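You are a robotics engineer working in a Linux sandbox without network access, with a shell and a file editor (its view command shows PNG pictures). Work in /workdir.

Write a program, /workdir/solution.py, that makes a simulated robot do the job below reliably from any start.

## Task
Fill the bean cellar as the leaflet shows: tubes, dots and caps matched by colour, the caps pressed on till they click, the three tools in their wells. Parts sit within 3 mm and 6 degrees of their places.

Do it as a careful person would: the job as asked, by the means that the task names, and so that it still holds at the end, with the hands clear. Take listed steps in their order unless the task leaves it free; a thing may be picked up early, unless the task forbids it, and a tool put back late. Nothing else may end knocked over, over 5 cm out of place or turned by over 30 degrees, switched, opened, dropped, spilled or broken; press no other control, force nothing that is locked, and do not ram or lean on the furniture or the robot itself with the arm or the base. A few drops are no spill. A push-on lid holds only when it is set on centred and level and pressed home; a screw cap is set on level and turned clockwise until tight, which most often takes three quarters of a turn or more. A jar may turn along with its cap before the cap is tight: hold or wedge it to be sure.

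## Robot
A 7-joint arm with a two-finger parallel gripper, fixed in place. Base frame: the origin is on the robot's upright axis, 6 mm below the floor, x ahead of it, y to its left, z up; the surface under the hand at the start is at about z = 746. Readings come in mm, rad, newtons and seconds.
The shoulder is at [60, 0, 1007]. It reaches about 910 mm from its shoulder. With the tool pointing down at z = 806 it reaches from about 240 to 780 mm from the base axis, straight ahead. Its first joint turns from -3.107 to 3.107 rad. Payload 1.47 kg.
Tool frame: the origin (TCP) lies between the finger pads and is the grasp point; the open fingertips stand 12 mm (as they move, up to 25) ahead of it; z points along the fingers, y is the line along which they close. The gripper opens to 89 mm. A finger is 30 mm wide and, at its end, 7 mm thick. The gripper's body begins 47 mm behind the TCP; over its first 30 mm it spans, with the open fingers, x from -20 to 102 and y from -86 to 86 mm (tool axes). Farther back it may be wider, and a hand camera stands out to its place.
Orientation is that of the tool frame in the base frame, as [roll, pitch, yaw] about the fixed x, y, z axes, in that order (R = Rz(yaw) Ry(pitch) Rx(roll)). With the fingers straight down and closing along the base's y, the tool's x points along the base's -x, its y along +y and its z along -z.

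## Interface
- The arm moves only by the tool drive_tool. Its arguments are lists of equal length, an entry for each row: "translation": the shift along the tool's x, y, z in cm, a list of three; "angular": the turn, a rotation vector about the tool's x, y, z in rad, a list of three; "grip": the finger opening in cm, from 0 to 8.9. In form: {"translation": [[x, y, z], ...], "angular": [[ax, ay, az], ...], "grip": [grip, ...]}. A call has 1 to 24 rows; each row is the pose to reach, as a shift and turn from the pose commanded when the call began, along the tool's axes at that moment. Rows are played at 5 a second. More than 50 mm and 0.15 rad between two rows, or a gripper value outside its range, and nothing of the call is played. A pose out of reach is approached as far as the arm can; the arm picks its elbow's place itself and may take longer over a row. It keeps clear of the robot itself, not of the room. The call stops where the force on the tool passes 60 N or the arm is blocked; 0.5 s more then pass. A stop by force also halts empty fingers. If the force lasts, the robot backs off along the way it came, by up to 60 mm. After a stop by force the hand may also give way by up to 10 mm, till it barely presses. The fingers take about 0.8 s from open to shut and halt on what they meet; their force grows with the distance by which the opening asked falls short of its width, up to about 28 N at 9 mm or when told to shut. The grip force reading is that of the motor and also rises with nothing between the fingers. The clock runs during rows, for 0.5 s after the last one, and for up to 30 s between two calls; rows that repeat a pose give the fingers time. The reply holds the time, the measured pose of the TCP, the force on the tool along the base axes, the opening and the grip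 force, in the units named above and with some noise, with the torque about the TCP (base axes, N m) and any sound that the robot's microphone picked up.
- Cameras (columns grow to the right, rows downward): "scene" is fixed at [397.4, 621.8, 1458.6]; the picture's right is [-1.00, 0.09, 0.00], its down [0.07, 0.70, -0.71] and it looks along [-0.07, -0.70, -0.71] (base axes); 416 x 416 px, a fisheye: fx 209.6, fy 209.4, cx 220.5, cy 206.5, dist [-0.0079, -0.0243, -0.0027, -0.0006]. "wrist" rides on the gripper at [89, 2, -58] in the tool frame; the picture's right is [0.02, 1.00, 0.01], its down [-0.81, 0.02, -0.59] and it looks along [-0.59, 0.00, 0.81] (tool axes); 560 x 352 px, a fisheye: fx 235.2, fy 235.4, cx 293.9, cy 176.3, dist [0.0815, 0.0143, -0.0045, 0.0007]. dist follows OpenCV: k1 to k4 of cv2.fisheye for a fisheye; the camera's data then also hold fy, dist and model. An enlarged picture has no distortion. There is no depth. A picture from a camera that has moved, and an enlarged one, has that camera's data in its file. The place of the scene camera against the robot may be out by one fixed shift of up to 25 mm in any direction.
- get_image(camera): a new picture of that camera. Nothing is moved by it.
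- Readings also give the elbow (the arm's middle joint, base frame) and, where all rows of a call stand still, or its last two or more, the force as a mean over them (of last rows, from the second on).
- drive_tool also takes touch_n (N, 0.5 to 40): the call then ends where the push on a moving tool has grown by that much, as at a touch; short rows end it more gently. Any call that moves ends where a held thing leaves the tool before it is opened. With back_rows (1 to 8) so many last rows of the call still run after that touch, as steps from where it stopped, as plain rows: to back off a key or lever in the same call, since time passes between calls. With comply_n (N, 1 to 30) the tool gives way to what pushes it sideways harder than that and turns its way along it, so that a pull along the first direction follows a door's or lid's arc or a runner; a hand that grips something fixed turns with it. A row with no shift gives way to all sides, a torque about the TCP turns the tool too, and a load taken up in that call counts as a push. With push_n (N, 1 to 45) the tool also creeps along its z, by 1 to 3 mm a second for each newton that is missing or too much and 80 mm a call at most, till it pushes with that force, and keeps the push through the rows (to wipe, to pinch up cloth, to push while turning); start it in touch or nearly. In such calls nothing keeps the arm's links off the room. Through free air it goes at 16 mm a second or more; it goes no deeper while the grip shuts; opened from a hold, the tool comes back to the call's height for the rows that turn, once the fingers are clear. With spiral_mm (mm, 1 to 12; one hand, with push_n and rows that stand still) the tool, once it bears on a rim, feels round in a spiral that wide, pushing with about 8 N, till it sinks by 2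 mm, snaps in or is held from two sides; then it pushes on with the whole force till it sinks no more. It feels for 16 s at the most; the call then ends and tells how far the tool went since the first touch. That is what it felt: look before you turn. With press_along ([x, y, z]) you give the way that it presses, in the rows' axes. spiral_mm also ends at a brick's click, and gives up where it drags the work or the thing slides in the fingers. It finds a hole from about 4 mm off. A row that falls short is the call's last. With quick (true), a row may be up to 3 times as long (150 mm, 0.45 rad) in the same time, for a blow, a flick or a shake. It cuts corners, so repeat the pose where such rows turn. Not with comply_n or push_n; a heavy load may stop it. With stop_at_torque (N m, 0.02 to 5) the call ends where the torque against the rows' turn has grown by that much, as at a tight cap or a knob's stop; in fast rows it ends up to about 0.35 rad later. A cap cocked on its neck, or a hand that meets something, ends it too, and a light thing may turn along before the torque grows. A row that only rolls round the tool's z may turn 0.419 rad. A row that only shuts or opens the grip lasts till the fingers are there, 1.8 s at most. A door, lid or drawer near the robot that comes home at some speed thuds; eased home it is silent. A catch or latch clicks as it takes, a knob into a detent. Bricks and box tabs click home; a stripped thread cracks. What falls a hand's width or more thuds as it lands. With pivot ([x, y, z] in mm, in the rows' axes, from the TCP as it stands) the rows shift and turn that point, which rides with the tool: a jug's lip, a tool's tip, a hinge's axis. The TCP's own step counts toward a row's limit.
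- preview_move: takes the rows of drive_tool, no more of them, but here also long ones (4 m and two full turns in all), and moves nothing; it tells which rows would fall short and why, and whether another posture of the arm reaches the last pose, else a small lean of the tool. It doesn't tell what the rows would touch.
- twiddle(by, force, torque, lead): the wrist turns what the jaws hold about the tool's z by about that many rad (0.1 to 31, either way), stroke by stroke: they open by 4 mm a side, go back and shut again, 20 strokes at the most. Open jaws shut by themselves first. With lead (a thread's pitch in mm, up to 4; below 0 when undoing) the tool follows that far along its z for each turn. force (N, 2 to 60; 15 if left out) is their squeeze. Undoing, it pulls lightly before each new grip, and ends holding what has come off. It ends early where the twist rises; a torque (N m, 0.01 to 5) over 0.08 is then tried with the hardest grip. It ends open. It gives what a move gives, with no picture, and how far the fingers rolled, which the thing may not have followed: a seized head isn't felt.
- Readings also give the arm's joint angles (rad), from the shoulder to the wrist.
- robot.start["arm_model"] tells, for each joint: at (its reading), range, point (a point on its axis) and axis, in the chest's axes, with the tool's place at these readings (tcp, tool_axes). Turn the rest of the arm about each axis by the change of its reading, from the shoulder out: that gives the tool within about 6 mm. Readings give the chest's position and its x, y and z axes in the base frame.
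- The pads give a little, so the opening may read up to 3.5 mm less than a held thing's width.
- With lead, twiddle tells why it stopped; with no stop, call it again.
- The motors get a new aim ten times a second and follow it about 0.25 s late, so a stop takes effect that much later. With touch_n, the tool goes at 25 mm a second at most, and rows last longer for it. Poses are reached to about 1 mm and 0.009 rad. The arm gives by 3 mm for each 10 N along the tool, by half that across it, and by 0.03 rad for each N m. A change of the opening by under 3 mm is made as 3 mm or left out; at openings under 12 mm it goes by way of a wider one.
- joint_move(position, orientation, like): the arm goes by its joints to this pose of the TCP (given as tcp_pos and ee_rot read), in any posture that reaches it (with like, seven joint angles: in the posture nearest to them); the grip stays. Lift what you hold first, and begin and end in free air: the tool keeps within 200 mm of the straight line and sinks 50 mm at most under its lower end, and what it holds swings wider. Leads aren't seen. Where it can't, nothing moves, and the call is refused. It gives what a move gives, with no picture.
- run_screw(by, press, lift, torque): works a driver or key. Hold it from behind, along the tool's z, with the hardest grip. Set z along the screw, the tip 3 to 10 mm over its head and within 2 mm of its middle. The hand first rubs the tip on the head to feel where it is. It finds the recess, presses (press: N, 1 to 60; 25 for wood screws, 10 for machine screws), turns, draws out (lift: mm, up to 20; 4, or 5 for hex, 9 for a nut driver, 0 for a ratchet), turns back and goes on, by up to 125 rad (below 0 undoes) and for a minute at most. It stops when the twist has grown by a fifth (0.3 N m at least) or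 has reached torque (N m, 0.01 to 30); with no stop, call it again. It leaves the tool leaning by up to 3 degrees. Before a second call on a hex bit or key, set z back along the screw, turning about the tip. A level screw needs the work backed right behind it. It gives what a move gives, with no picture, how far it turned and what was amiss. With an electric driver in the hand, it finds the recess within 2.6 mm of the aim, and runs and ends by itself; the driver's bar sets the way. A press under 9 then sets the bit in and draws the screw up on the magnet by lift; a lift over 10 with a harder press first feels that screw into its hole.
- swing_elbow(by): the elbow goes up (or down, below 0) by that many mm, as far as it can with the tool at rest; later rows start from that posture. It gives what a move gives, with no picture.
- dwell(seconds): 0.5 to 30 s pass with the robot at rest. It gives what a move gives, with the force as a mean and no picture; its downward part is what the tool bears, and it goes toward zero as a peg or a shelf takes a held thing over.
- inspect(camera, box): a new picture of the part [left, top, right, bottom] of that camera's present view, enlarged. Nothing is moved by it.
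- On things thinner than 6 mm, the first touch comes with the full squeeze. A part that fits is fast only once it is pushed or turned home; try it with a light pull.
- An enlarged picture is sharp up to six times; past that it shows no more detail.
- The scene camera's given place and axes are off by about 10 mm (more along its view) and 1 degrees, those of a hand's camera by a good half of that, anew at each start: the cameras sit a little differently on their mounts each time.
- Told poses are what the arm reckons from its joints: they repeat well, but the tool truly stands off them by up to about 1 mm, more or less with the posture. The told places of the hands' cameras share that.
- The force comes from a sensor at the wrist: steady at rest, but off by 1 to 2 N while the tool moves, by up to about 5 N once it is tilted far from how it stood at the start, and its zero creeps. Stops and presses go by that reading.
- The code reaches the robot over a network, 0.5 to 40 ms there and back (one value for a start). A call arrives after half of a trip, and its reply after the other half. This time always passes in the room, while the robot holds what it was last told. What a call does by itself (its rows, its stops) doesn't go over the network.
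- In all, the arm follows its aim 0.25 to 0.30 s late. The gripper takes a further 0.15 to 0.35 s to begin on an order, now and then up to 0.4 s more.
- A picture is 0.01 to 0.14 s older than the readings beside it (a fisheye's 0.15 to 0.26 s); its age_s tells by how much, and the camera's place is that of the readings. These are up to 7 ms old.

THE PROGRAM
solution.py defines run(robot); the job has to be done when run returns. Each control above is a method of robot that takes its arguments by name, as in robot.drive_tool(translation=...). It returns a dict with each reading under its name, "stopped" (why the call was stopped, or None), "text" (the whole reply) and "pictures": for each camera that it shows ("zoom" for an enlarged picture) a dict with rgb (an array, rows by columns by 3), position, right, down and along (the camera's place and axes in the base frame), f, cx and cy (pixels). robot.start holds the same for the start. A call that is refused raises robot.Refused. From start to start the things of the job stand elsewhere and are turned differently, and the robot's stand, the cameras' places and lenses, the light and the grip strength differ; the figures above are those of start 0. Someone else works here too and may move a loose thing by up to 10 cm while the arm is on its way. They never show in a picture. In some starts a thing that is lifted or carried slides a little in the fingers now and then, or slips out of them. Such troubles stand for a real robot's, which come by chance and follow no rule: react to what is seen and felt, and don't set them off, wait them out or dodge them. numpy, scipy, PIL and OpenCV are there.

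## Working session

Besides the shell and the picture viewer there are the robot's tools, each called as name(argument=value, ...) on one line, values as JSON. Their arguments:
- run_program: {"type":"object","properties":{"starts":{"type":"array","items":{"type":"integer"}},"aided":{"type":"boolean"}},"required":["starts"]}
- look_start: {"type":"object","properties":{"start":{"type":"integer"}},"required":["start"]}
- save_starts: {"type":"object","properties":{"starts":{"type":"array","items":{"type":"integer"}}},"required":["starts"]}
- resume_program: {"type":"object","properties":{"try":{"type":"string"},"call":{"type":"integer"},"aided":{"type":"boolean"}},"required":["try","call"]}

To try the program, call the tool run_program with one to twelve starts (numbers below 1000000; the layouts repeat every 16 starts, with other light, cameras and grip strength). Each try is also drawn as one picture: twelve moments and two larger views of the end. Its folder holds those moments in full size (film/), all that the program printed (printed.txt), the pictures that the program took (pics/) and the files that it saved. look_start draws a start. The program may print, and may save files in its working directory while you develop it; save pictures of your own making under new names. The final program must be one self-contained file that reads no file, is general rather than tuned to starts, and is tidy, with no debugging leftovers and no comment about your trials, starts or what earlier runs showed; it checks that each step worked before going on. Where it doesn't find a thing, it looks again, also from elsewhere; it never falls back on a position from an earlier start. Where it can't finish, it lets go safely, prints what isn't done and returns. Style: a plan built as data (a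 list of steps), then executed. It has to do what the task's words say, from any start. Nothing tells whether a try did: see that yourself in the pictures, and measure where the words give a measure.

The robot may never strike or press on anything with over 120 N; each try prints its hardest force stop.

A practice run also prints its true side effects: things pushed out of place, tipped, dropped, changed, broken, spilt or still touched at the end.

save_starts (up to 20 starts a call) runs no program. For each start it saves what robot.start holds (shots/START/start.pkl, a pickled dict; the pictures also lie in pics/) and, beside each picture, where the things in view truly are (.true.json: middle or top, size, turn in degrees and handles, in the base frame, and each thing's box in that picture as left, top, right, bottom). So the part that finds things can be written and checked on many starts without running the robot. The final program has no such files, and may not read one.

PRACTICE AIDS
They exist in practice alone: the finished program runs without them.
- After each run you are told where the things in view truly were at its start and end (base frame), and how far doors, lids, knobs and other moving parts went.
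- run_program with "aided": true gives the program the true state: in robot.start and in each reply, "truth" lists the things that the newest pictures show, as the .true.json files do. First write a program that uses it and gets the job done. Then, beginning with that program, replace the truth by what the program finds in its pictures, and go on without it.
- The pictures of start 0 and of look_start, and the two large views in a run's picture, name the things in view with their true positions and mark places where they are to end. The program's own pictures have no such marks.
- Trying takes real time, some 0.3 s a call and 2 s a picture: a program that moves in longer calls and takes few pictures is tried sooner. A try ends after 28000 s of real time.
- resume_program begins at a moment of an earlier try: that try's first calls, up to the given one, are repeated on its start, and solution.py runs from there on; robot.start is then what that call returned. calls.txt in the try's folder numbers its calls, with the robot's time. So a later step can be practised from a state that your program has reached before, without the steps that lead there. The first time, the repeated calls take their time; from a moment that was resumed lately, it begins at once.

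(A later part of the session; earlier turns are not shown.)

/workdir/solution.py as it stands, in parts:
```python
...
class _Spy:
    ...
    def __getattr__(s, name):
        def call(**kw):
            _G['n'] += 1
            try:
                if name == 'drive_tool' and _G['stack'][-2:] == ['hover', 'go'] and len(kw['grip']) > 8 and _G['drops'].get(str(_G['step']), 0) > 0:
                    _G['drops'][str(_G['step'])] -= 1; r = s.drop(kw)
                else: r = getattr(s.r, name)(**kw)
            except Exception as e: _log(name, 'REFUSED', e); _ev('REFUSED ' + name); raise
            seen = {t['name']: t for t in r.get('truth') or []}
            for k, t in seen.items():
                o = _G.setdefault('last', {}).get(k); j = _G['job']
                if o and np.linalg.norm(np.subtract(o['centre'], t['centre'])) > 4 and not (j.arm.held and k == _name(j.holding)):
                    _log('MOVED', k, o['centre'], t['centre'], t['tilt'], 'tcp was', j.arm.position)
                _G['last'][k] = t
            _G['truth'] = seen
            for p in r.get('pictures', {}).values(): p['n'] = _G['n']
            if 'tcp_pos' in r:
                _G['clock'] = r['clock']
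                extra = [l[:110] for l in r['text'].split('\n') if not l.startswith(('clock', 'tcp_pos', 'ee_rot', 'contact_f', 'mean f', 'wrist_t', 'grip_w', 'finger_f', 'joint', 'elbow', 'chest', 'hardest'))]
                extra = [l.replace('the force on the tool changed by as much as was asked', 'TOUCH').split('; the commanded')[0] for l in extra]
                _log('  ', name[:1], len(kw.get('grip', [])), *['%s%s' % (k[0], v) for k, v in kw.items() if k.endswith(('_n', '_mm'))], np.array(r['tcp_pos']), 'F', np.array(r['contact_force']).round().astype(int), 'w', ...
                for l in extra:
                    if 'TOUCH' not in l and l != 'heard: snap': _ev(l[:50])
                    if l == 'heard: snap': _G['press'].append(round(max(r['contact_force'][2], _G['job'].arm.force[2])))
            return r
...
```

run_program(starts=[52,53,39,40,41,29,26,27], aided=true)

```text
start 52: the program ran to its end; ended at 805 s after 528 calls; force stops 0; side effects: none; picture: runs/013_start52/film.png
truly, at the start (base frame, mm): bean cellar block middle [540.0, 379.0, 765.0], turned 9.0 degrees; red bean tube middle [323.0, 667.0, 792.0], turned 145.0 degrees; orange bean tube middle [234.0, 659.0, 787.0], turned -50.0 degrees; yellow bean tube middle [390.0, 546.0, 792.0], turned -138.0 degrees; green bean tube middle [497.0, 636.0, 787.0], turned 52.0 degrees; blue bean tube middle [374.0, 634.0, 792.0], turned -162.0 degrees; purple bean tube middle [339.0, 579.0, 792.0], turned 107.0 degrees; bean funnel middle [751.0, 239.0, 779.0], turned 147.0 degrees; bean mister middle [172.0, 582.0, 780.0], turned 159.0 degrees; grinder brush middle [330.0, 480.0, 790.0], turned -41.0 degrees; red tube cap middle [692.0, 148.0, 769.0], turned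 -112.0 degrees; orange tube cap middle [598.0, 149.0, 769.0], turned 122.0 degrees; yellow tube cap middle [628.0, 111.0, 769.0], turned 13.0 degrees; green tube cap middle [748.0, 139.0, 769.0], turned 117.0 degrees; blue tube cap middle [630.0, 202.0, 769.0], turned -160.0 degrees; purple tube cap middle [712.0, 85.0, 769.0], turned -10.0 degrees
truly, at the end (base frame, mm): bean cellar block middle [540.0, 379.0, 765.0], turned 9.0 degrees; red bean tube middle [433.0, 390.0, 798.0], turned 138.0 degrees; orange bean tube middle [475.0, 396.0, 798.0], turned -101.0 degrees; yellow bean tube middle [516.0, 402.0, 798.0], turned -173.0 degrees; green bean tube middle [557.0, 409.0, 798.0], turned 1.0 degrees; blue bean tube middle [598.0, 415.0, 798.0], turned 137.0 degrees; purple bean tube middle [640.0, 421.0, 798.0], turned 50.0 degrees; bean funnel middle [466.0, 340.0, 785.0], turned -134.0 degrees; bean mister middle [544.0, 352.0, 792.0], turned 13.0 degrees; grinder brush middle [622.0, 364.0, 796.0], turned -3.0 degrees; red tube cap middle [433.0, 390.0, 836.0], turned -88.0 degrees; orange tube cap middle [475.0, 396.0, 836.0], turned 143.0 degrees; yellow tube cap middle [516.0, 402.0, 836.0], turned -4.0 degrees; green tube cap middle [557.0, 409.0, 836.0], turned 99.0 degrees; blue tube cap middle [598.0, 415.0, 836.0], turned -156.0 degrees; purple tube cap middle [640.0, 421.0, 836.0], turned 21.0 degrees
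The bean cellar is filled.
missed taps 5 snaps [32, 38, 41, 34, 35, 32] real 1671 cpu 55

start 53: the program ran to its end; ended at 828 s after 529 calls; force stops 0; side effects: none; picture: runs/013_start53/film.png
truly, at the start (base frame, mm): bean cellar block middle [552.0, 301.0, 763.0], turned 37.0 degrees; red bean tube middle [345.0, 492.0, 793.0], turned 124.0 degrees; orange bean tube middle [308.0, 550.0, 793.0], turned -5.0 degrees; yellow bean tube middle [407.0, 532.0, 793.0], turned 123.0 degrees; green bean tube middle [559.0, 468.0, 788.0], turned 56.0 degrees; blue bean tube middle [381.0, 435.0, 793.0], turned 119.0 degrees; purple bean tube middle [371.0, 589.0, 793.0], turned -64.0 degrees; bean funnel middle [811.0, 146.0, 778.0], turned -176.0 degrees; bean mister middle [233.0, 483.0, 786.0], turned 19.0 degrees; grinder brush middle [289.0, 395.0, 791.0], turned -44.0 degrees; red tube cap middle [657.0, 55.0, 768.0], turned 119.0 degrees; orange tube cap middle [668.0, 146.0, 768.0], turned -115.0 degrees; yellow tube cap middle [622.0, 97.0, 768.0], turned 167.0 degrees; green tube cap middle [708.0, -33.0, 768.0], turned -45.0 degrees; blue tube cap middle [758.0, 16.0, 768.0], turned 156.0 degrees; purple tube cap middle [720.0, 106.0, 768.0], turned 104.0 degrees
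truly, at the end (base frame, mm): bean cellar block middle [552.0, 301.0, 763.0], turned 37.0 degrees; red bean tube middle [440.0, 253.0, 800.0], turned 83.0 degrees; orange bean tube middle [478.0, 282.0, 800.0], turned -34.0 degrees; yellow bean tube middle [515.0, 311.0, 800.0], turned 87.0 degrees; green bean tube middle [553.0, 338.0, 800.0], turned 67.0 degrees; blue bean tube middle [590.0, 367.0, 800.0], turned 103.0 degrees; purple bean tube middle [628.0, 396.0, 800.0], turned -88.0 degrees; bean funnel middle [501.0, 222.0, 786.0], turned -76.0 degrees; bean mister middle [572.0, 277.0, 793.0], turned -89.0 degrees; grinder brush middle [642.0, 330.0, 798.0], turned -142.0 degrees; red tube cap middle [440.0, 253.0, 843.0], turned 147.0 degrees; orange tube cap middle [478.0, 282.0, 843.0], turned -121.0 degrees; yellow tube cap middle [515.0, 311.0, 843.0], turned -136.0 degrees; green tube cap middle [553.0, 338.0, 843.0], turned 24.0 degrees; blue tube cap middle [590.0, 367.0, 843.0], turned -153.0 degrees; purple tube cap middle [628.0, 396.0, 843.0], turned 96.0 degrees
purple cap: it slipped out of the fingers
The bean cellar is filled.
missed taps 2 snaps [22, 20, 19, 18, 20, 14] real 1627 cpu 63 378:heard: thud ; 378:stopped in row 3: the held thing left the tool ; 378:! ; 384:V ; 517:V

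start 39: the program ran to its end; ended at 933 s after 591 calls; force stops 0; side effects: none; picture: runs/013_start39/film.png
truly, at the start (base frame, mm): bean cellar block middle [478.0, 323.0, 761.0], turned -58.0 degrees; red bean tube middle [620.0, 35.0, 789.0], turned -172.0 degrees; orange bean tube middle [551.0, 137.0, 789.0], turned -172.0 degrees; yellow bean tube middle [190.0, 635.0, 784.0], turned -128.0 degrees; green bean tube middle [586.0, 86.0, 789.0], turned -14.0 degrees; blue bean tube middle [675.0, 72.0, 789.0], turned 53.0 degrees; purple bean tube middle [641.0, 123.0, 789.0], turned -37.0 degrees; bean funnel middle [266.0, 517.0, 775.0], turned -3.0 degrees; bean mister middle [484.0, 75.0, 782.0], turned -61.0 degrees; grinder brush middle [537.0, -4.0, 787.0], turned -40.0 degrees; red tube cap middle [199.0, 439.0, 766.0], turned 146.0 degrees; orange tube cap middle [227.0, 344.0, 766.0], turned 178.0 degrees; yellow tube cap middle [134.0, 435.0, 766.0], turned -43.0 degrees; green tube cap middle [239.0, 404.0, 766.0], turned 134.0 degrees; blue tube cap middle [138.0, 484.0, 766.0], turned -164.0 degrees; purple tube cap middle [188.0, 393.0, 766.0], turned 15.0 degrees
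truly, at the end (base frame, mm): bean cellar block middle [478.0, 324.0, 761.0], turned -58.0 degrees; red bean tube middle [444.0, 428.0, 795.0], turned -121.0 degrees; orange bean tube middle [467.0, 392.0, 795.0], turned 120.0 degrees; yellow bean tube middle [489.0, 356.0, 795.0], turned 111.0 degrees; green bean tube middle [513.0, 320.0, 795.0], turned -65.0 degrees; blue bean tube middle [535.0, 283.0, 795.0], turned 12.0 degrees; purple bean tube middle [557.0, 247.0, 795.0], turned -94.0 degrees; bean funnel middle [411.0, 377.0, 782.0], turned -40.0 degrees; bean mister middle [454.0, 309.0, 789.0], turned -39.0 degrees; grinder brush middle [496.0, 240.0, 793.0], turned -7.0 degrees; red tube cap middle [444.0, 428.0, 834.0], turned 155.0 degrees; orange tube cap middle [467.0, 392.0, 834.0], turned -163.0 degrees; yellow tube cap middle [489.0, 356.0, 834.0], turned -33.0 degrees; green tube cap middle [513.0, 320.0, 834.0], turned 65.0 degrees; blue tube cap middle [535.0, 283.0, 834.0], turned -154.0 degrees; purple tube cap middle [557.0, 247.0, 834.0], turned -99.0 degrees
brush: it does not sit in its place
brush: something was in the way
The bean cellar is filled.
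missed taps 4 snaps [26, 33, 40, 35, 40, 34] real 1839 cpu 67 488:slid 12 ; 499:V ; 511:! ; 519:V ; 534:! ; 564:V

start 40: the program ran to its end; ended at 760 s after 500 calls; force stops 0; side effects: none; picture: runs/013_start40/film.png
truly, at the start (base frame, mm): bean cellar block middle [462.0, -303.0, 762.0], turned 141.0 degrees; red bean tube middle [475.0, 60.0, 789.0], turned 129.0 degrees; orange bean tube middle [538.0, -2.0, 789.0], turned 123.0 degrees; yellow bean tube middle [471.0, -61.0, 789.0], turned 12.0 degrees; green bean tube middle [596.0, -159.0, 785.0], turned 152.0 degrees; blue bean tube middle [473.0, 0.0, 789.0], turned -100.0 degrees; purple bean tube middle [540.0, 58.0, 789.0], turned -50.0 degrees; bean funnel middle [463.0, -543.0, 776.0], turned -21.0 degrees; bean mister middle [384.0, 139.0, 778.0], turned 111.0 degrees; grinder brush middle [383.0, -44.0, 787.0], turned -179.0 degrees; red tube cap middle [312.0, -488.0, 767.0], turned -73.0 degrees; orange tube cap middle [392.0, -606.0, 767.0], turned -2.0 degrees; yellow tube cap middle [383.0, -534.0, 767.0], turned -67.0 degrees; green tube cap middle [319.0, -636.0, 767.0], turned 160.0 degrees; blue tube cap middle [358.0, -486.0, 767.0], turned -135.0 degrees; purple tube cap middle [299.0, -573.0, 767.0], turned -52.0 degrees
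truly, at the end (base frame, mm): bean cellar block middle [462.0, -303.0, 762.0], turned 142.0 degrees; red bean tube middle [528.0, -388.0, 796.0], turned 83.0 degrees; orange bean tube middle [495.0, -363.0, 796.0], turned 115.0 degrees; yellow bean tube middle [462.0, -336.0, 796.0], turned -56.0 degrees; green bean tube middle [429.0, -310.0, 796.0], turned 101.0 degrees; blue bean tube middle [396.0, -284.0, 796.0], turned -108.0 degrees; purple bean tube middle [363.0, -258.0, 796.0], turned -126.0 degrees; bean funnel middle [541.0, -331.0, 783.0], turned 84.0 degrees; bean mister middle [479.0, -281.0, 789.0], turned 125.0 degrees; grinder brush middle [417.0, -232.0, 794.0], turned -135.0 degrees; red tube cap middle [528.0, -388.0, 834.0], turned -92.0 degrees; orange tube cap middle [495.0, -363.0, 834.0], turned 6.0 degrees; yellow tube cap middle [462.0, -336.0, 834.0], turned -46.0 degrees; green tube cap middle [429.0, -310.0, 834.0], turned 174.0 degrees; blue tube cap middle [396.0, -284.0, 834.0], turned -130.0 degrees; purple tube cap middle [363.0, -258.0, 834.0], turned -39.0 degrees
The bean cellar is filled.
missed taps 2 snaps [32, 21, 38, 18, 18, 25] real 1526 cpu 53

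start 41: the program ran to its end; ended at 841 s after 537 calls; force stops 0; side effects: none; picture: runs/013_start41/film.png
truly, at the start (base frame, mm): bean cellar block middle [406.0, 279.0, 755.0], turned -43.0 degrees; red bean tube middle [597.0, 181.0, 785.0], turned 172.0 degrees; orange bean tube middle [647.0, 135.0, 785.0], turned -115.0 degrees; yellow bean tube middle [647.0, 234.0, 785.0], turned 124.0 degrees; green bean tube middle [382.0, 484.0, 780.0], turned 51.0 degrees; blue bean tube middle [696.0, 188.0, 785.0], turned 55.0 degrees; purple bean tube middle [696.0, 89.0, 785.0], turned -13.0 degrees; bean funnel middle [229.0, 555.0, 770.0], turned -174.0 degrees; bean mister middle [542.0, 98.0, 778.0], turned -3.0 degrees; grinder brush middle [617.0, 28.0, 783.0], turned 169.0 degrees; red tube cap middle [218.0, 432.0, 760.0], turned 147.0 degrees; orange tube cap middle [133.0, 521.0, 760.0], turned -125.0 degrees; yellow tube cap middle [123.0, 424.0, 760.0], turned 28.0 degrees; green tube cap middle [150.0, 375.0, 760.0], turned 0.0 degrees; blue tube cap middle [80.0, 476.0, 760.0], turned -101.0 degrees; purple tube cap middle [162.0, 466.0, 760.0], turned 78.0 degrees
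truly, at the end (base frame, mm): bean cellar block middle [406.0, 280.0, 755.0], turned -43.0 degrees; red bean tube middle [340.0, 380.0, 792.0], turned -152.0 degrees; orange bean tube middle [374.0, 349.0, 792.0], turned -148.0 degrees; yellow bean tube middle [409.0, 317.0, 792.0], turned 92.0 degrees; green bean tube middle [443.0, 285.0, 792.0], turned -36.0 degrees; blue bean tube middle [476.0, 253.0, 792.0], turned 10.0 degrees; purple bean tube middle [511.0, 222.0, 792.0], turned -49.0 degrees; bean funnel middle [320.0, 316.0, 778.0], turned 160.0 degrees; bean mister middle [385.0, 257.0, 785.0], turned 32.0 degrees; grinder brush middle [448.0, 197.0, 790.0], turned -162.0 degrees; red tube cap middle [340.0, 380.0, 834.0], turned 176.0 degrees; orange tube cap middle [374.0, 349.0, 834.0], turned 140.0 degrees; yellow tube cap middle [409.0, 317.0, 834.0], turned -66.0 degrees; green tube cap middle [443.0, 285.0, 834.0], turned -89.0 degrees; blue tube cap middle [476.0, 253.0, 834.0], turned 159.0 degrees; purple tube cap middle [511.0, 222.0, 834.0], turned -28.0 degrees
red cap: it is no longer where it was
The bean cellar is filled.
missed taps 4 snaps [40, 38, 38, 37, 36, 42] real 1725 cpu 62 188:! ; 196:V

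start 29: the program ran to its end; ended at 1067 s after 636 calls; force stops 0; side effects: cellar brush on the floor; picture: runs/013_start29/film.png
truly, at the start (base frame, mm): bean cellar block middle [596.0, 263.0, 769.0], turned -139.0 degrees; red bean tube middle [431.0, 426.0, 799.0], turned 105.0 degrees; orange bean tube middle [279.0, 588.0, 794.0], turned 94.0 degrees; yellow bean tube middle [382.0, 670.0, 794.0], turned 28.0 degrees; green bean tube middle [450.0, 521.0, 799.0], turned -30.0 degrees; blue bean tube middle [392.0, 480.0, 799.0], turned 120.0 degrees; purple bean tube middle [489.0, 467.0, 799.0], turned 112.0 degrees; bean funnel middle [828.0, 119.0, 785.0], turned 155.0 degrees; bean mister middle [284.0, 465.0, 792.0], turned -113.0 degrees; grinder brush middle [343.0, 382.0, 797.0], turned -129.0 degrees; red tube cap middle [713.0, 111.0, 774.0], turned 17.0 degrees; orange tube cap middle [747.0, 59.0, 774.0], turned -116.0 degrees; yellow tube cap middle [777.0, -10.0, 774.0], turned 126.0 degrees; green tube cap middle [664.0, 87.0, 774.0], turned -29.0 degrees; blue tube cap middle [696.0, 32.0, 774.0], turned 144.0 degrees; purple tube cap middle [724.0, -34.0, 774.0], turned -3.0 degrees
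truly, at the end (base frame, mm): bean cellar block middle [597.0, 263.0, 769.0], turned -139.0 degrees; red bean tube middle [702.0, 317.0, 806.0], turned 82.0 degrees; orange bean tube middle [668.0, 287.0, 806.0], turned 35.0 degrees; yellow bean tube middle [633.0, 256.0, 806.0], turned -10.0 degrees; green bean tube middle [598.0, 226.0, 806.0], turned -97.0 degrees; blue bean tube middle [563.0, 196.0, 806.0], turned 71.0 degrees; purple bean tube middle [529.0, 166.0, 806.0], turned 77.0 degrees; bean funnel middle [642.0, 343.0, 792.0], turned 112.0 degrees; bean mister middle [576.0, 286.0, 799.0], turned 132.0 degrees; red tube cap middle [702.0, 317.0, 847.0], turned 13.0 degrees; orange tube cap middle [668.0, 287.0, 847.0], turned -95.0 degrees; yellow tube cap middle [633.0, 256.0, 847.0], turned 152.0 degrees; green tube cap middle [598.0, 226.0, 847.0], turned -8.0 degrees; blue tube cap middle [563.0, 196.0, 847.0], turned 152.0 degrees; purple tube cap middle [529.0, 166.0, 847.0], turned 10.0 degrees; bean cellar leaflet middle [840.0, 501.0, 882.0], turned -50.0 degrees
brush: it has shifted
brush: it does not sit in its place
brush: there is no way to take it
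brush: there is no way to take it
brush: there is no way to take it
brush: there is no way to take it
brush: there is no way to take it
brush: there is no way to take it
Not done: brush
missed taps 0 snaps [36, 39, 36, 40, 36, 39] real 2032 cpu 192 218:stops so far: 1 ; 218:stopped in row 3: the arm was blocked ; 219:stops so far: 1 ; 220:stops so far: 1 ; 221:stops so far: 1 ; 222:stops so far: 1 ; 223:stops so far: 1 ; 224:stops so far: 1 ; 226:stops so far: 1 ; 228:stops so far: 1 ; 230:stops so far: 1 ; 231:stops so far: 1 ; 232:stops so far: 1 ; 233:stops so far: 1 ; 237:stops so far: 1 ; 238:stops so far: 1 ; 239:stops so far: 1 ; 241:stops so far: 1 ; 242:stops so far: 1 ; 243:stops so far: 1 ; 244:stops so far: 1 ; 245:stops so far: 1 ; 247:stops so far: 1 ; 248:stops so far: 1 ; 249:stops so far: 1 ; 250:stops so far: 1 ; 251:st

start 26: the program ran to its end; ended at 833 s after 526 calls; force stops 0; side effects: none; picture: runs/013_start26/film.png
truly, at the start (base frame, mm): bean cellar block middle [463.0, 231.0, 751.0], turned 35.0 degrees; red bean tube middle [381.0, 442.0, 779.0], turned -180.0 degrees; orange bean tube middle [339.0, 489.0, 779.0], turned -14.0 degrees; yellow bean tube middle [288.0, 443.0, 779.0], turned -114.0 degrees; green bean tube middle [460.0, 445.0, 775.0], turned 105.0 degrees; blue bean tube middle [331.0, 396.0, 779.0], turned 131.0 degrees; purple bean tube middle [373.0, 349.0, 779.0], turned -16.0 degrees; bean funnel middle [779.0, 35.0, 766.0], turned 78.0 degrees; grinder brush middle [295.0, 297.0, 778.0], turned -161.0 degrees; red tube cap middle [734.0, -58.0, 756.0], turned -166.0 degrees; orange tube cap middle [669.0, -103.0, 756.0], turned -95.0 degrees; yellow tube cap middle [647.0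, -49.0, 756.0], turned 67.0 degrees; green tube cap middle [707.0, -8.0, 756.0], turned 42.0 degrees; blue tube cap middle [608.0, -2.0, 756.0], turned 70.0 degrees; purple tube cap middle [658.0, 5.0, 756.0], turned -8.0 degrees; tube cap board middle [722.0, -11.0, 739.0], turned -51.0 degrees
truly, at the end (base frame, mm): bean cellar block middle [464.0, 231.0, 751.0], turned 35.0 degrees; red bean tube middle [358.0, 190.0, 786.0], turned 161.0 degrees; orange bean tube middle [394.0, 216.0, 786.0], turned -37.0 degrees; yellow bean tube middle [430.0, 241.0, 786.0], turned -152.0 degrees; green bean tube middle [466.0, 267.0, 786.0], turned 92.0 degrees; blue bean tube middle [502.0, 292.0, 786.0], turned 110.0 degrees; purple bean tube middle [538.0, 317.0, 786.0], turned -28.0 degrees; bean funnel middle [412.0, 159.0, 773.0], turned -160.0 degrees; bean mister middle [480.0, 208.0, 779.0], turned 3.0 degrees; grinder brush middle [549.0, 255.0, 784.0], turned 92.0 degrees; red tube cap middle [358.0, 190.0, 826.0], turned -123.0 degrees; orange tube cap middle [394.0, 216.0, 826.0], turned -87.0 degrees; yellow tube cap middle [430.0, 241.0, 826.0], turned 167.0 degrees; green tube cap middle [466.0, 267.0, 826.0], turned 78.0 degrees; blue tube cap middle [502.0, 292.0, 826.0], turned 106.0 degrees; purple tube cap middle [538.0, 317.0, 826.0], turned 26.0 degrees
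orange cap: it is no longer where it was
The bean cellar is filled.
missed taps 0 snaps [35, 40, 38, 40, 40, 39] real 1640 cpu 62 224:! ; 232:V

start 27: the program ran to its end; ended at 742 s after 468 calls; force stops 0; side effects: none; picture: runs/013_start27/film.png
truly, at the start (base frame, mm): bean cellar block middle [486.0, 291.0, 755.0], turned -120.0 degrees; red bean tube middle [333.0, 475.0, 785.0], turned 146.0 degrees; orange bean tube middle [285.0, 624.0, 785.0], turned 172.0 degrees; yellow bean tube middle [334.0, 576.0, 785.0], turned -119.0 degrees; green bean tube middle [398.0, 448.0, 780.0], turned 37.0 degrees; blue bean tube middle [233.0, 570.0, 785.0], turned -79.0 degrees; purple bean tube middle [283.0, 523.0, 785.0], turned 170.0 degrees; bean funnel middle [759.0, 174.0, 771.0], turned -121.0 degrees; grinder brush middle [252.0, 413.0, 783.0], turned -142.0 degrees; red tube cap middle [716.0, -1.0, 760.0], turned -167.0 degrees; orange tube cap middle [635.0, 128.0, 760.0], turned -165.0 degrees; yellow tube cap middle [592.0, 53.0, 760.0], turned 77.0 degrees; green tube cap middle [699.0, 92.0, 760.0], turned -109.0 degrees; blue tube cap middle [779.0, 54.0, 760.0], turned 110.0 degrees; purple tube cap middle [654.0, 22.0, 760.0], turned -19.0 degrees; tube cap board middle [719.0, 105.0, 742.0], turned -30.0 degrees
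truly, at the end (base frame, mm): bean cellar block middle [486.0, 291.0, 755.0], turned -120.0 degrees; red bean tube middle [571.0, 379.0, 793.0], turned 73.0 degrees; orange bean tube middle [547.0, 338.0, 793.0], turned 116.0 degrees; yellow bean tube middle [524.0, 297.0, 793.0], turned -154.0 degrees; green bean tube middle [499.0, 255.0, 793.0], turned 14.0 degrees; blue bean tube middle [476.0, 214.0, 793.0], turned -139.0 degrees; purple bean tube middle [452.0, 172.0, 793.0], turned 133.0 degrees; bean funnel middle [504.0, 384.0, 778.0], turned -150.0 degrees; bean mister middle [458.0, 307.0, 785.0], turned 19.0 degrees; grinder brush middle [413.0, 229.0, 791.0], turned 123.0 degrees; red tube cap middle [571.0, 379.0, 836.0], turned -137.0 degrees; orange tube cap middle [547.0, 338.0, 836.0], turned -148.0 degrees; yellow tube cap middle [524.0, 297.0, 836.0], turned 101.0 degrees; green tube cap middle [499.0, 255.0, 836.0], turned -88.0 degrees; blue tube cap middle [476.0, 214.0, 836.0], turned 0.0 degrees; purple tube cap middle [452.0, 172.0, 836.0], turned -125.0 degrees
The bean cellar is filled.
missed taps 3 snaps [12, 13, 14, 1, 2, 0] real 1486 cpu 55
```

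```bash
cd /workdir && sed -i "s/'chest', 'hardest'))/'chest', 'hardest', 'stops so'))/" dev/dbg.py; awk '/^\[215 /,/^\[221 /' runs/013_start29/trace.txt | sed 's/stops so far: 1//' | cut -c1-170; echo; awk '/PERFORM brush/,0' runs/013_start29/trace.txt | sed 's/stops so far: 1//' | cut -c1-170 | head -78
```

```text
[215 357s]    d 3 [709.6 319.3 882.8] F [-2 -1 26] w 0.0 T[703 317 848]/1
[216 358s]    d 3 [709.6 319.2 882.8] F [-2 -1 31] w 0.0 T[703 317 848]/0
[217 360s]    d 3 [709.6 319.1 882.7] F [-3 -1 36] w 0.0 T[703 317 848]/1
[218 361s]    d 3 [709.7 319.7 882.6] F [-1  0  4] w 0.0 heard: snap  stopped in row 3: the arm was blocked T[703 318 848]/1
[219 362s]    d 1 [708.9 318.7 882.3] F [0 0 3] w 0.0  T[703 317 847]/1
[220 363s]    d 2 [709.5 318.9 921.5] F [0 0 0] w 0.0  T[702 317 847]/0
[220 363s] PERFORM orange cap
[220 363s] grasp [180.  -6.   5.] az 5 open 50 room 16.5
[221 364s]    d 2 [709.  318.9 977.1] F [0 0 0] w 0.0  T[747  59 774]/0

[464 719s] PERFORM brush
[464 719s] grasp [-180.    0.   54.] az 54 open 34 room 113.4
[465 720s]    d 3 [575.5 284.6 978.6] F [0 0 1] w 32.0  T[343 382 797]/0
[466 724s]    d 19 [341.5 381.4 977.5] F [0 0 0] w 32.0  T[343 382 797]/0
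[467 726s]    d 5 [341.4 382.  895.1] F [0 0 0] w 32.0  T[343 382 797]/0
[468 726s] measure reach_for brush 0.64 d [ 1.2 -1.   3.5] ax [-0.2  0. ] mid [343.3 381.2 797.2] /0 T[343 382 797]/0
[469 728s]    d 6 t5 [342.3 380.6 875.8] F [0 0 1] w 32.0  T[343 382 797]/0
[470 731s]    d 13 t5 [343.2 380.4 826. ] F [0 0 0] w 32.0  T[343 382 797]/0
[471 731s] measure reach_for brush 0.66 d [-2.  -2.  -2.6] ax [-0.   0.1] mid [341.  378.7 793.7] /0 T[343 382 797]/0
[471 731s] TROUBLE reach_for it has shifted
[471 731s] PERFORM brush
[471 731s] grasp [-180.   -0.   96.] az 53 open 34 room 110.9
[472 734s]    d 6 [342.6 380.6 978.4] F [0 0 0] w 32.0  T[343 382 797]/0
[473 734s]    d 1 [342.9 380.7 978.3] F [0 0 0] w 32.0  T[343 382 797]/0
[474 737s]    d 11 [339.7 377.5 978.4] F [0 0 0] w 32.0  T[343 382 797]/0
[475 739s]    d 5 [339.5 377.  894.6] F [0 0 1] w 32.0  T[343 382 797]/0
[476 739s] measure reach_for brush 0.66 d [3.6 4.1 6.2] ax [-0.2  0. ] mid [343.1 381.1 797.4] /0 T[343 382 797]/0
[477 741s]    d 6 t5 [343.7 380.5 875.7] F [0 0 0] w 32.0  T[343 382 797]/0
[478 744s]    d 13 t5 [342.9 380.6 825. ] F [0 0 1] w 32.0  T[343 382 797]/0
[479 744s] measure reach_for brush 0.67 d [-0.   0.5  0.9] ax [ 0.  -0.1] mid [343.1 381.2 797.2] /0 T[343 382 797]/0
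[480 746s]    d 2 [342.9 380.7 825.2] F [0 0 1] w 18.4  T[343 382 797]/0
[481 747s]    d 3 [343.  380.4 845.1] F [0 0 0] w 18.4  T[343 382 817]/0
[482 749s]    d 5 [343.2 380.2 978.1] F [0 0 0] w 18.4  T[343 381 950]/0
[483 754s]    d 24 [511.7 227.6 978.8] F [0 0 0] w 18.4  T[512 228 950]/0
[484 755s]    d 1 [510.6 228.2 978.4] F [0 0 1] w 18.4  T[511 228 950]/0
[485 755s] measure gauge_held brush 0.76 d [  3.5  -0.1 -11. ] ax [ 6.8 -0.2] mid [509.3 229.7 938.8] /7 T[511 228 950]/0
[485 755s] held [-6.7 -0.2 82.2] 6.7 mid [509.3 229.7 938.8] T[511 228 950]/0
[486 755s] block True [596.5 262.  789.2] -139.03
[487 757s]    d 8 [508.8 230.5 978.5] F [0 0 0] w 18.4  T[512 229 950]/7
[488 758s]    d 1 [508.5 230.4 961.2] F [0 0 1] w 18.4  T[512 228 933]/7
[489 762s]    d 19 t5 [508.6 230.  879.1] F [0 0 0] w 18.4  T[512 228 851]/7
[489 762s] ENTER brush
[490 762s] measure gauge_held brush 0.70 d [-1.9  0.3 12.8] ax [-5.2  0.4] mid [512.3 227.5 852.5] /5 T[512 228 851]/7
[490 762s] held [-6.8 -0.2 82.2] 6.8 mid [510.9 228.5 839.5] T[512 228 851]/7
[490 762s] block False [596.5 262.  789.2] -139.03
[491 764s]    d 1 [508.9 230.3 873.4] F [0 0 0] w 18.4  T[512 229 845]/7
[492 766s]    d 9 t2.5 [508.9 230.4 866.7] F [0 0 0] w 18.4  T[512 229 838]/7
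[492 766s] depth 4.89 off [-0.3 -0.7]
[493 768s]    d 20 t4 [508.9 230.7 860.5] F [0 0 1] w 18.4  stopped in row 7: TOUCH T[512 229 832]/7
[494 768s] MOVED grinder brush [512.0, 229.0, 832.0] [377.0, 221.0, 757.0] 87 tcp was [508.9 230.7 860.5]
[494 769s]    d 2 [508.9 230.7 860.4] F [0 0 1] w 28.1  T[377 221 757]/87
[495 769s] MOVED grinder brush [377.0, 221.0, 757.0] [305.0, 344.0, 17.0] 88 tcp was [508.9 230.7 860.4]
[495 771s]    d 6 [509.1 230.2 918.9] F [0 0 0] w 28.1 heard: thud  T[305 344  17]/88
[496 771s] measure verify brush 0.45 d [  2.   -1.9 -12.4] ax [ 0.1 -0. ] mid [513.  226.4 791. ] /0 T[305 344  17]/88
[496 771s] viewpoints 7
[497 772s]    d 2 [507.9 230.1 978.2] F [0 0 0] w 28.1  T[305 344  17]/88
[498 776s]    d 14 [507.  240.7 978.7] F [0 0 0] w 28.1  T[305 344  17]/88
[499 777s]    d 4 [506.6 239.9 935.6] F [0 0 1] w 28.1  T[305 344  17]/88
[500 777s] measure verify brush 0.38 d [ 3.6  2.3 -9.6] ax [-0.  0.] mid [514.6 230.6 793.9] /0 T[305 344  17]/88
[501 778s]    d 2 [507.2 239.8 978.4] F [0 0 0] w 28.1  T[305 344  17]/88
[502 782s]    d 15 [498.7 229.4 978.2] F [0 0 0] w 28.1  T[305 344  17]/88
[503 783s]    d 4 [498.1 228.8 935.6] F [0 0 0] w 28.1  T[305 344  17]/88
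[504 783s] measure verify brush 0.36 d [-1.3  5.6 -5.9] ax [ 0.1 -0. ] mid [509.6 233.9 797.6] /0 T[305 344  17]/88
[505 784s]    d 2 [497.8 229.7 978.2] F [0 0 0] w 28.1  T[305 344  17]/88
[506 790s]    d 24 [521.3 236.4 978.3] F [0 0 0] w 28.1  T[305 344  17]/88
[507 791s]    d 4 [520.2 235.6 935.9] F [0 0 1] w 28.1  T[305 344  17]/88
[508 791s] measure verify brush 0.44 d [  2.7  -2.2 -12.8] ax [ 0. -0.] mid [513.7 226.1 790.6] /0 T[305 344  17]/88
[508 791s] TROUBLE place it does not sit in its place
[508 791s] PERFORM brush
[508 791s] SEEK brush
[509 792s]    d 2 [520.6 235.9 978.1] F [0 0 0] w 28.1  T[305 344  17]/88
[510 796s]    d 14 [535.1 101.6 978.7] F [0 0 1] w 28.1  T[305 344  17]/88
[512 798s]    d 9 [394.8 169.7 978.1] F [0 0 1] w 28.1  T[305 344  17]/88
[514 799s]    d 1 [394.9 169.7 978.1] F [0 0 1] w 28.1  T[305 344  17]/88
[515 801s]    d 9 [422.8 322.7 978.7] F [0 0 1] w 28.1  T[305 344  17]/88
[516 801s] best [('0.30', [382, 320, 773], 123), ('0.25', [495, 414, 761], 104), ('0.23', [494, 417, 758], 75)] next 0.22
[516 801s] CONFIRM brush
[516 801s] viewpoints 7
[517 808s]    d 10 [374.2 330.  977.9] F [0 0 0] w 28.1  T[305 344  17]/88
[518 809s]    d 5 [374.1 329.7 915.6] F [0 0 0] w 28.1  T[305 344  17]/88
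[519 809s] measure confirm brush 0.12 d [ 2.9 -2.6  3.2] ax [-2.2  1.3] mid [376.6 316.4 774.8] /125 T[305 344  17]/88
[519 809s] measure confirm brush 0.00 d [-1.1  2.3 -0.5] ax [4.  4.1] mid [379.3 319.2 775.9] /61 T[305 344  17]/88
[520 811s]    d 3 [374.5 330.3 979.4] F [0 1 0] w 28.1  T[305 344  17]/88
[521 812s]    d 3 [ 374.6  330.3 1063.6] F [0 0 0] w 28.1  T[305 344  17]/88
[522 815s]    j 0 [ 396.   343.5 1063. ] F [0 0 1] w 28.1  T[305 344  17]/88
[523 817s]    d 8 [369.1 316.5 978.9] F [0 0 1] w 28.1  T[305 344  17]/88
[524 818s]    d 5 [369.6 316.3 915.4] F [0 0 0] w 28.1  T[305 344  17]/88
[525 818s] measure confirm brush 0.00 d [ 2.5 -2.2  0.2] ax [-1.8 -4.3] mid [379.4 320.5 775.8] /125 T[305 344  17]/88
```

```bash
cd /workdir && awk '/PERFORM brush/,0' runs/013_start39/trace.txt | cut -c1-170 | head -34
```

```text
[476 758s] PERFORM brush
[476 758s] grasp [180.  -6.  -0.] az -0 open 32 room 112.1
[477 759s]    d 3 [453.7 308.9 971.8] F [0 0 1] w 30.4 T[537  -4 787]/0
[478 762s]    d 14 [538.5  -2.7 971.5] F [0 0 1] w 33.2 T[537  -4 787]/0
[479 764s]    d 5 [538.4  -2.  890. ] F [0 0 1] w 33.2 T[537  -4 787]/0
[480 764s] measure reach_for brush 0.67 d [-0.3 -1.4  2.9] ax [ 0.1 -0.1] mid [537.4  -4.1 787.1] /0 T[537  -4 787]/0
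[481 766s]    d 8 t5 [537.7  -3.7 863.9] F [0 0 1] w 33.2 T[537  -4 787]/0
[482 770s]    d 12 t5 [537.8  -4.3 816.7] F [0 0 1] w 33.2 T[537  -4 787]/0
[483 770s] measure reach_for brush 0.67 d [ 0.5 -0.3  0.4] ax [ 0. -0.] mid [537.5  -4.4 786.9] /0 T[537  -4 787]/0
[484 771s]    d 2 [537.9  -4.3 816.8] F [0 0 1] w 17.3 T[537  -4 787]/0
[485 772s]    d 3 [537.6  -4.2 836.7] F [0 0 1] w 17.3 T[537  -4 807]/0
[486 774s]    d 5 [537.   -4.7 972. ] F [0 0 0] w 17.3 T[536  -4 942]/0
[487 777s]    d 12 [497.3 240.4 972.7] F [0 0 1] w 17.3 T[496 241 943]/1
[488 777s] measure gauge_held brush 0.81 d [  2.6  -0.3 -10.4] ax [ 7.4 -0.3] mid [494.4 239.6 932.3] /8 T[496 241 943]/1
[488 777s] held [-15.8  -0.1  78.9] 13.0 mid [494.4 239.6 932.3] T[496 241 943]/1
[489 777s] block True [477.7 323.6 779.8] -57.88
[490 780s]    d 8 [495.1 238.9 971.6] F [0 0 1] w 17.3 T[498 241 942]/7
[491 780s]    d 1 [493.7 239.4 951.9] F [0 0 1] w 17.3 T[496 241 922]/8
[492 785s]    d 19 t5 [494.8 239.1 868.5] F [0 0 1] w 17.3 T[497 241 839]/8
[492 785s] ENTER brush
[493 785s] measure gauge_held brush 0.75 d [-6.6 -0.2  7.4] ax [-10.6  -0.1] mid [497.2 240.1 836. ] /11 T[497 241 839]/8
[493 785s] held [-15.5   0.2  78.9] 12.7 mid [497.2 240.  828.1] T[497 241 839]/8
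[493 785s] block False [477.7 323.6 779.8] -57.88
[494 786s]    d 1 [494.4 239.9 862.3] F [0 0 1] w 17.3 T[496 242 833]/7
[495 788s]    d 9 t2.5 [494.3 240.  855.2] F [0 0 1] w 17.3 T[497 242 825]/7
[495 788s] depth 4.97 off [ 0.2 -1. ]
[496 790s]    d 19 t4 [495.  239.7 849.6] F [0 0 1] w 17.3 stopped in row 7: TOUCH T[497 242 820]/6
[497 790s] MOVED grinder brush [497.0, 242.0, 820.0] [415.0, 249.0, 750.0] 88 tcp was [495.  239.7 849.6]
[497 792s]    d 2 [495.  239.7 849.6] F [0 0 1] w 27.6 T[415 249 750]/88
[498 794s]    d 6 [494.4 239.6 904.3] F [0 0 1] w 27.6 T[413 249 750]/88
[499 794s] measure verify brush 0.52 d [  3.1   1.6 -11.9] ax [-0. -0.] mid [499.6 241.7 781.2] /0 T[413 249 750]/88
[499 794s] viewpoints 7
[500 795s]    d 3 [493.9 239.7 972.5] F [0 0 1] w 27.6 T[413 249 750]/88
[501 797s]    d 7 [496.5 224.2 971.7] F [0 0 1] w 27.6 T[413 249 750]/88
```

```bash
cd /workdir && wc -l src/*.py && cat src/a_geometry.py src/b_view.py src/bw_hand.py
```

```text
   87 src/a_geometry.py
   81 src/b_view.py
   41 src/bw_hand.py
  129 src/c_block.py
  151 src/d_shapes.py
  150 src/e_match.py
   43 src/ex_leaflet.py
   89 src/f_fit.py
  159 src/g_arm.py
   94 src/h_grasp.py
  304 src/i_scene.py
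  312 src/j_job.py
 1640 total
"""Fill the bean cellar: six tubes, six caps and three tools, in the leaflet's order.

The hand camera is calibrated on the holes of the block, the parts are found in a
survey of the table, and each part is measured again just before it is taken, while
it is held and after it is set down.  Lengths are in mm, angles in rad, forces in N.
"""
import collections
import functools
import itertools
import re
from dataclasses import dataclass, field, replace

import cv2
import numpy as np
from scipy import ndimage
from scipy.optimize import least_squares, linear_sum_assignment
from scipy.spatial.distance import cdist
from scipy.spatial.transform import Rotation

# ---------------------------------------------------------------- geometry

SHOULDER = np.array([60.0, 0.0, 1007.0])
UP = np.array([0.0, 0.0, 1.0])
ROUGH_TABLE_Z = 746.0


def wrap(angle):
    return (angle + np.pi) % (2 * np.pi) - np.pi


def unit(vector):
    return vector / np.maximum(np.linalg.norm(vector, axis=-1, keepdims=True), 1e-12)


def heading(angle):
    return np.stack([np.cos(angle), np.sin(angle), np.zeros_like(angle)], -1)


def azimuth(point):
    return np.arctan2(point[1] - SHOULDER[1], point[0] - SHOULDER[0])


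def radius(point):
    return np.hypot(point[0] - SHOULDER[0], point[1] - SHOULDER[1])


def polar(angle, distance, z):
    return at_height(SHOULDER + distance * heading(angle), z)


def at_height(point, z):
    return np.array([point[0], point[1], z])


def turn(rotvec):
    return Rotation.from_rotvec(rotvec).as_matrix()


def angle_between(a, b):
    return np.arctan2(np.linalg.norm(np.cross(a, b)), a @ b)


def swing(a, b):
    """The least rotation that takes direction a to direction b."""
    return turn(unit(np.cross(a, b)) * angle_between(a, b))


def tool_axes(yaw, tilt=0.0):
    """Fingers down and the camera on the side of yaw; tilt swings the fingers to that side."""
    return Rotation.from_euler("xyz", [np.pi, -tilt, yaw]).as_matrix()


def lattice(*ticks):
    return np.stack(np.meshgrid(*ticks, indexing="ij"), -1).reshape(-1, len(ticks)).astype(float)


def ramp(value, low, high):
    return np.clip((value - low) / (high - low), 0, 1).astype(np.float32)


def peaks(score, spacing, count, floor):
    """(row, column) of the highest local maxima of a map."""
    rows, cols = np.nonzero((score == ndimage.maximum_filter(score, spacing)) & (score > floor))
    order = np.argsort(-score[rows, cols])[:count]
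    return list(zip(rows[order], cols[order]))


# ---------------------------------------------------------------- pictures


class View:
    """A picture with its camera; fix is the camera's shift and turn against its told place."""

    def __init__(self, picture, fix=np.zeros(6)):
        self.picture, self.fix = picture, fix
        self.rgb = picture["rgb"]
        told = np.array([picture["right"], picture["down"], picture["along"]], float).T
        self.eye = np.asarray(picture["position"], float) + told @ fix[:3]
        self.axes = told @ turn(fix[3:])
        self.focal = np.array([picture["f"], picture.get("fy", picture["f"])])
        self.middle = np.array([picture["cx"], picture["cy"]])
        self.size = np.array(self.rgb.shape[1::-1])

    def project(self, points):
        local = (np.asarray(points) - self.eye) @ self.axes
        if "dist" in self.picture:
            off_axis = np.hypot(local[..., 0], local[..., 1]) + 1e-9
            theta = np.minimum(np.arctan2(off_axis, local[..., 2]), 1.6)
            gain = theta * np.polyval([*self.picture["dist"][::-1], 1.0], theta ** 2) / off_axis
        else:
            gain = 1.0 / np.maximum(local[..., 2], 1.0)
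        return self.middle + self.focal * local[..., :2] * gain[..., None]

    def shows(self, pixels):
        """Whether pixels lie in the picture and are not covered by something known."""
        inside = np.all((pixels > 1) & (pixels < self.size - 2), -1)
        if "covered" in self.picture:
            inside &= sample(self.picture["covered"], pixels) == 0
        return inside

    def cover(self, clouds):
        """A mask of the pixels that convex things, given as clouds of points, cover."""
        mask = np.zeros(self.rgb.shape[:2], np.uint8)
        for cloud in clouds:
            pixels = np.clip(self.project(cloud), -5000, 5000)
            cv2.fillConvexPoly(mask, cv2.convexHull(np.rint(pixels).astype(np.int32)), 255)
        return mask

    def without(self, clouds):
        """The same view, with what these things cover left out."""
        return View({**self.picture, "covered": self.picture.get("covered", 0) | self.cover(clouds)}, self.fix)


def sight_lines(eye, points):
    """For each point, places on the first stretch of its way to the eye."""
    return points[:, None] + unit(eye - points)[:, None] * np.geomspace(1.0, 130.0, 40)[:, None]


def sample(image, pixels):
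    """Bilinear values of an image at an array of (column, row) places."""
    flat = np.clip(pixels, -1e4, 1e4).reshape(-1, 2).astype(np.float32)
    grid = np.pad(flat, ((0, -len(flat) % 512), (0, 0))).reshape(-1, 512, 2)
    values = cv2.remap(image, grid, None, cv2.INTER_LINEAR, borderMode=cv2.BORDER_REPLICATE)
    values = values.reshape(-1, *image.shape[2:])[:len(flat)]
    return values.reshape(*pixels.shape[:-1], *image.shape[2:])


def edge_profiles(view, points, outward, span):
    """Colours along lines of +-span mm across the picture of an outline.

    Returns the outline's pixels, the lines' pixel step per mm, the offsets and the colours.
    """
    pixels = view.project(points)
    normal = unit(view.project(points + 0.1 * outward) - pixels)
    step = normal * (view.focal[0] / np.linalg.norm(points - view.eye, axis=1))[:, None]
    offsets = np.linspace(-span, span, 61)
    lines = pixels[:, None] + step[:, None] * offsets[None, :, None]
    return pixels, step, offsets, sample(view.rgb.astype(np.float32), lines)


def crest(strength, offsets):
    """Offset and height of the highest crest in each row, to a fraction of a sample."""
    best = strength[:, 1:-1].argmax(1) + 1
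    left, top, right = (strength[np.arange(len(best)), best + k] for k in (-1, 0, 1))
    shift = np.clip(0.5 * (right - left) / np.maximum(2 * top - left - right, 1e-9), -1, 1)
    return offsets[best] + shift * (offsets[1] - offsets[0]), np.where((top >= left) & (top >= right), top, 0)


# ---------------------------------------------------------------- the hand's bulk


def fingertip_reach(opening):
    """How far the fingertips stand ahead of the TCP; they swing on 55 mm links."""
    return np.sqrt(55.0 ** 2 - (opening / 2 - 9.0) ** 2) - 30.0


def hand_boxes(opening):
    """Boxes (low corner, high corner; tool axes) that hold the fingers, the body and the camera."""
    tip, pad = fingertip_reach(opening), opening / 2
    finger = [((-15, pad, tip - 20), (15, pad + 8, tip)),
              ((-16, pad, tip - 42), (16, pad + 15, tip - 20)),
              ((-20, pad, tip - 60), (20, pad + 28, tip - 42)),
              ((-20, pad, -110), (20, pad + 45, tip - 60))]
    mirrored = [((x0, -y1, z0), (x1, -y0, z1)) for (x0, y0, z0), (x1, y1, z1) in finger]
    body = [((-22, -60, -77), (22, 60, -47)), ((-65, -65, -260), (45, 65, -77)),
            ((68, -32, -115), (114, 32, -44))]
    return np.array(finger + mirrored + body, float)


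def box_corners(boxes):
    return np.array([list(itertools.product(*box.T)) for box in boxes])


def box_distance(points, boxes):
    """Each point's distance from the nearest box, below 0 inside it."""
    outside = np.maximum(boxes[:, 0] - points[..., None, :], points[..., None, :] - boxes[:, 1])
    return (np.linalg.norm(np.maximum(outside, 0), axis=-1) + np.minimum(outside.max(-1), 0)).min(-1)


def fingers_hide(view, points):
    """Whether a finger stands between the points and the camera."""
    position, axes, opening = view.picture["hand"]
    eye = (view.eye - position) @ axes
    ways = (points - view.eye) @ axes + 1e-9
    cuts = (hand_boxes(opening + 1.5)[:8] - eye) / ways[:, None, None]
    enter, leave = cuts.min(2).max(2), cuts.max(2).min(2)
    return np.any((enter < leave) & (enter > 0) & (enter < 1), 1)
```

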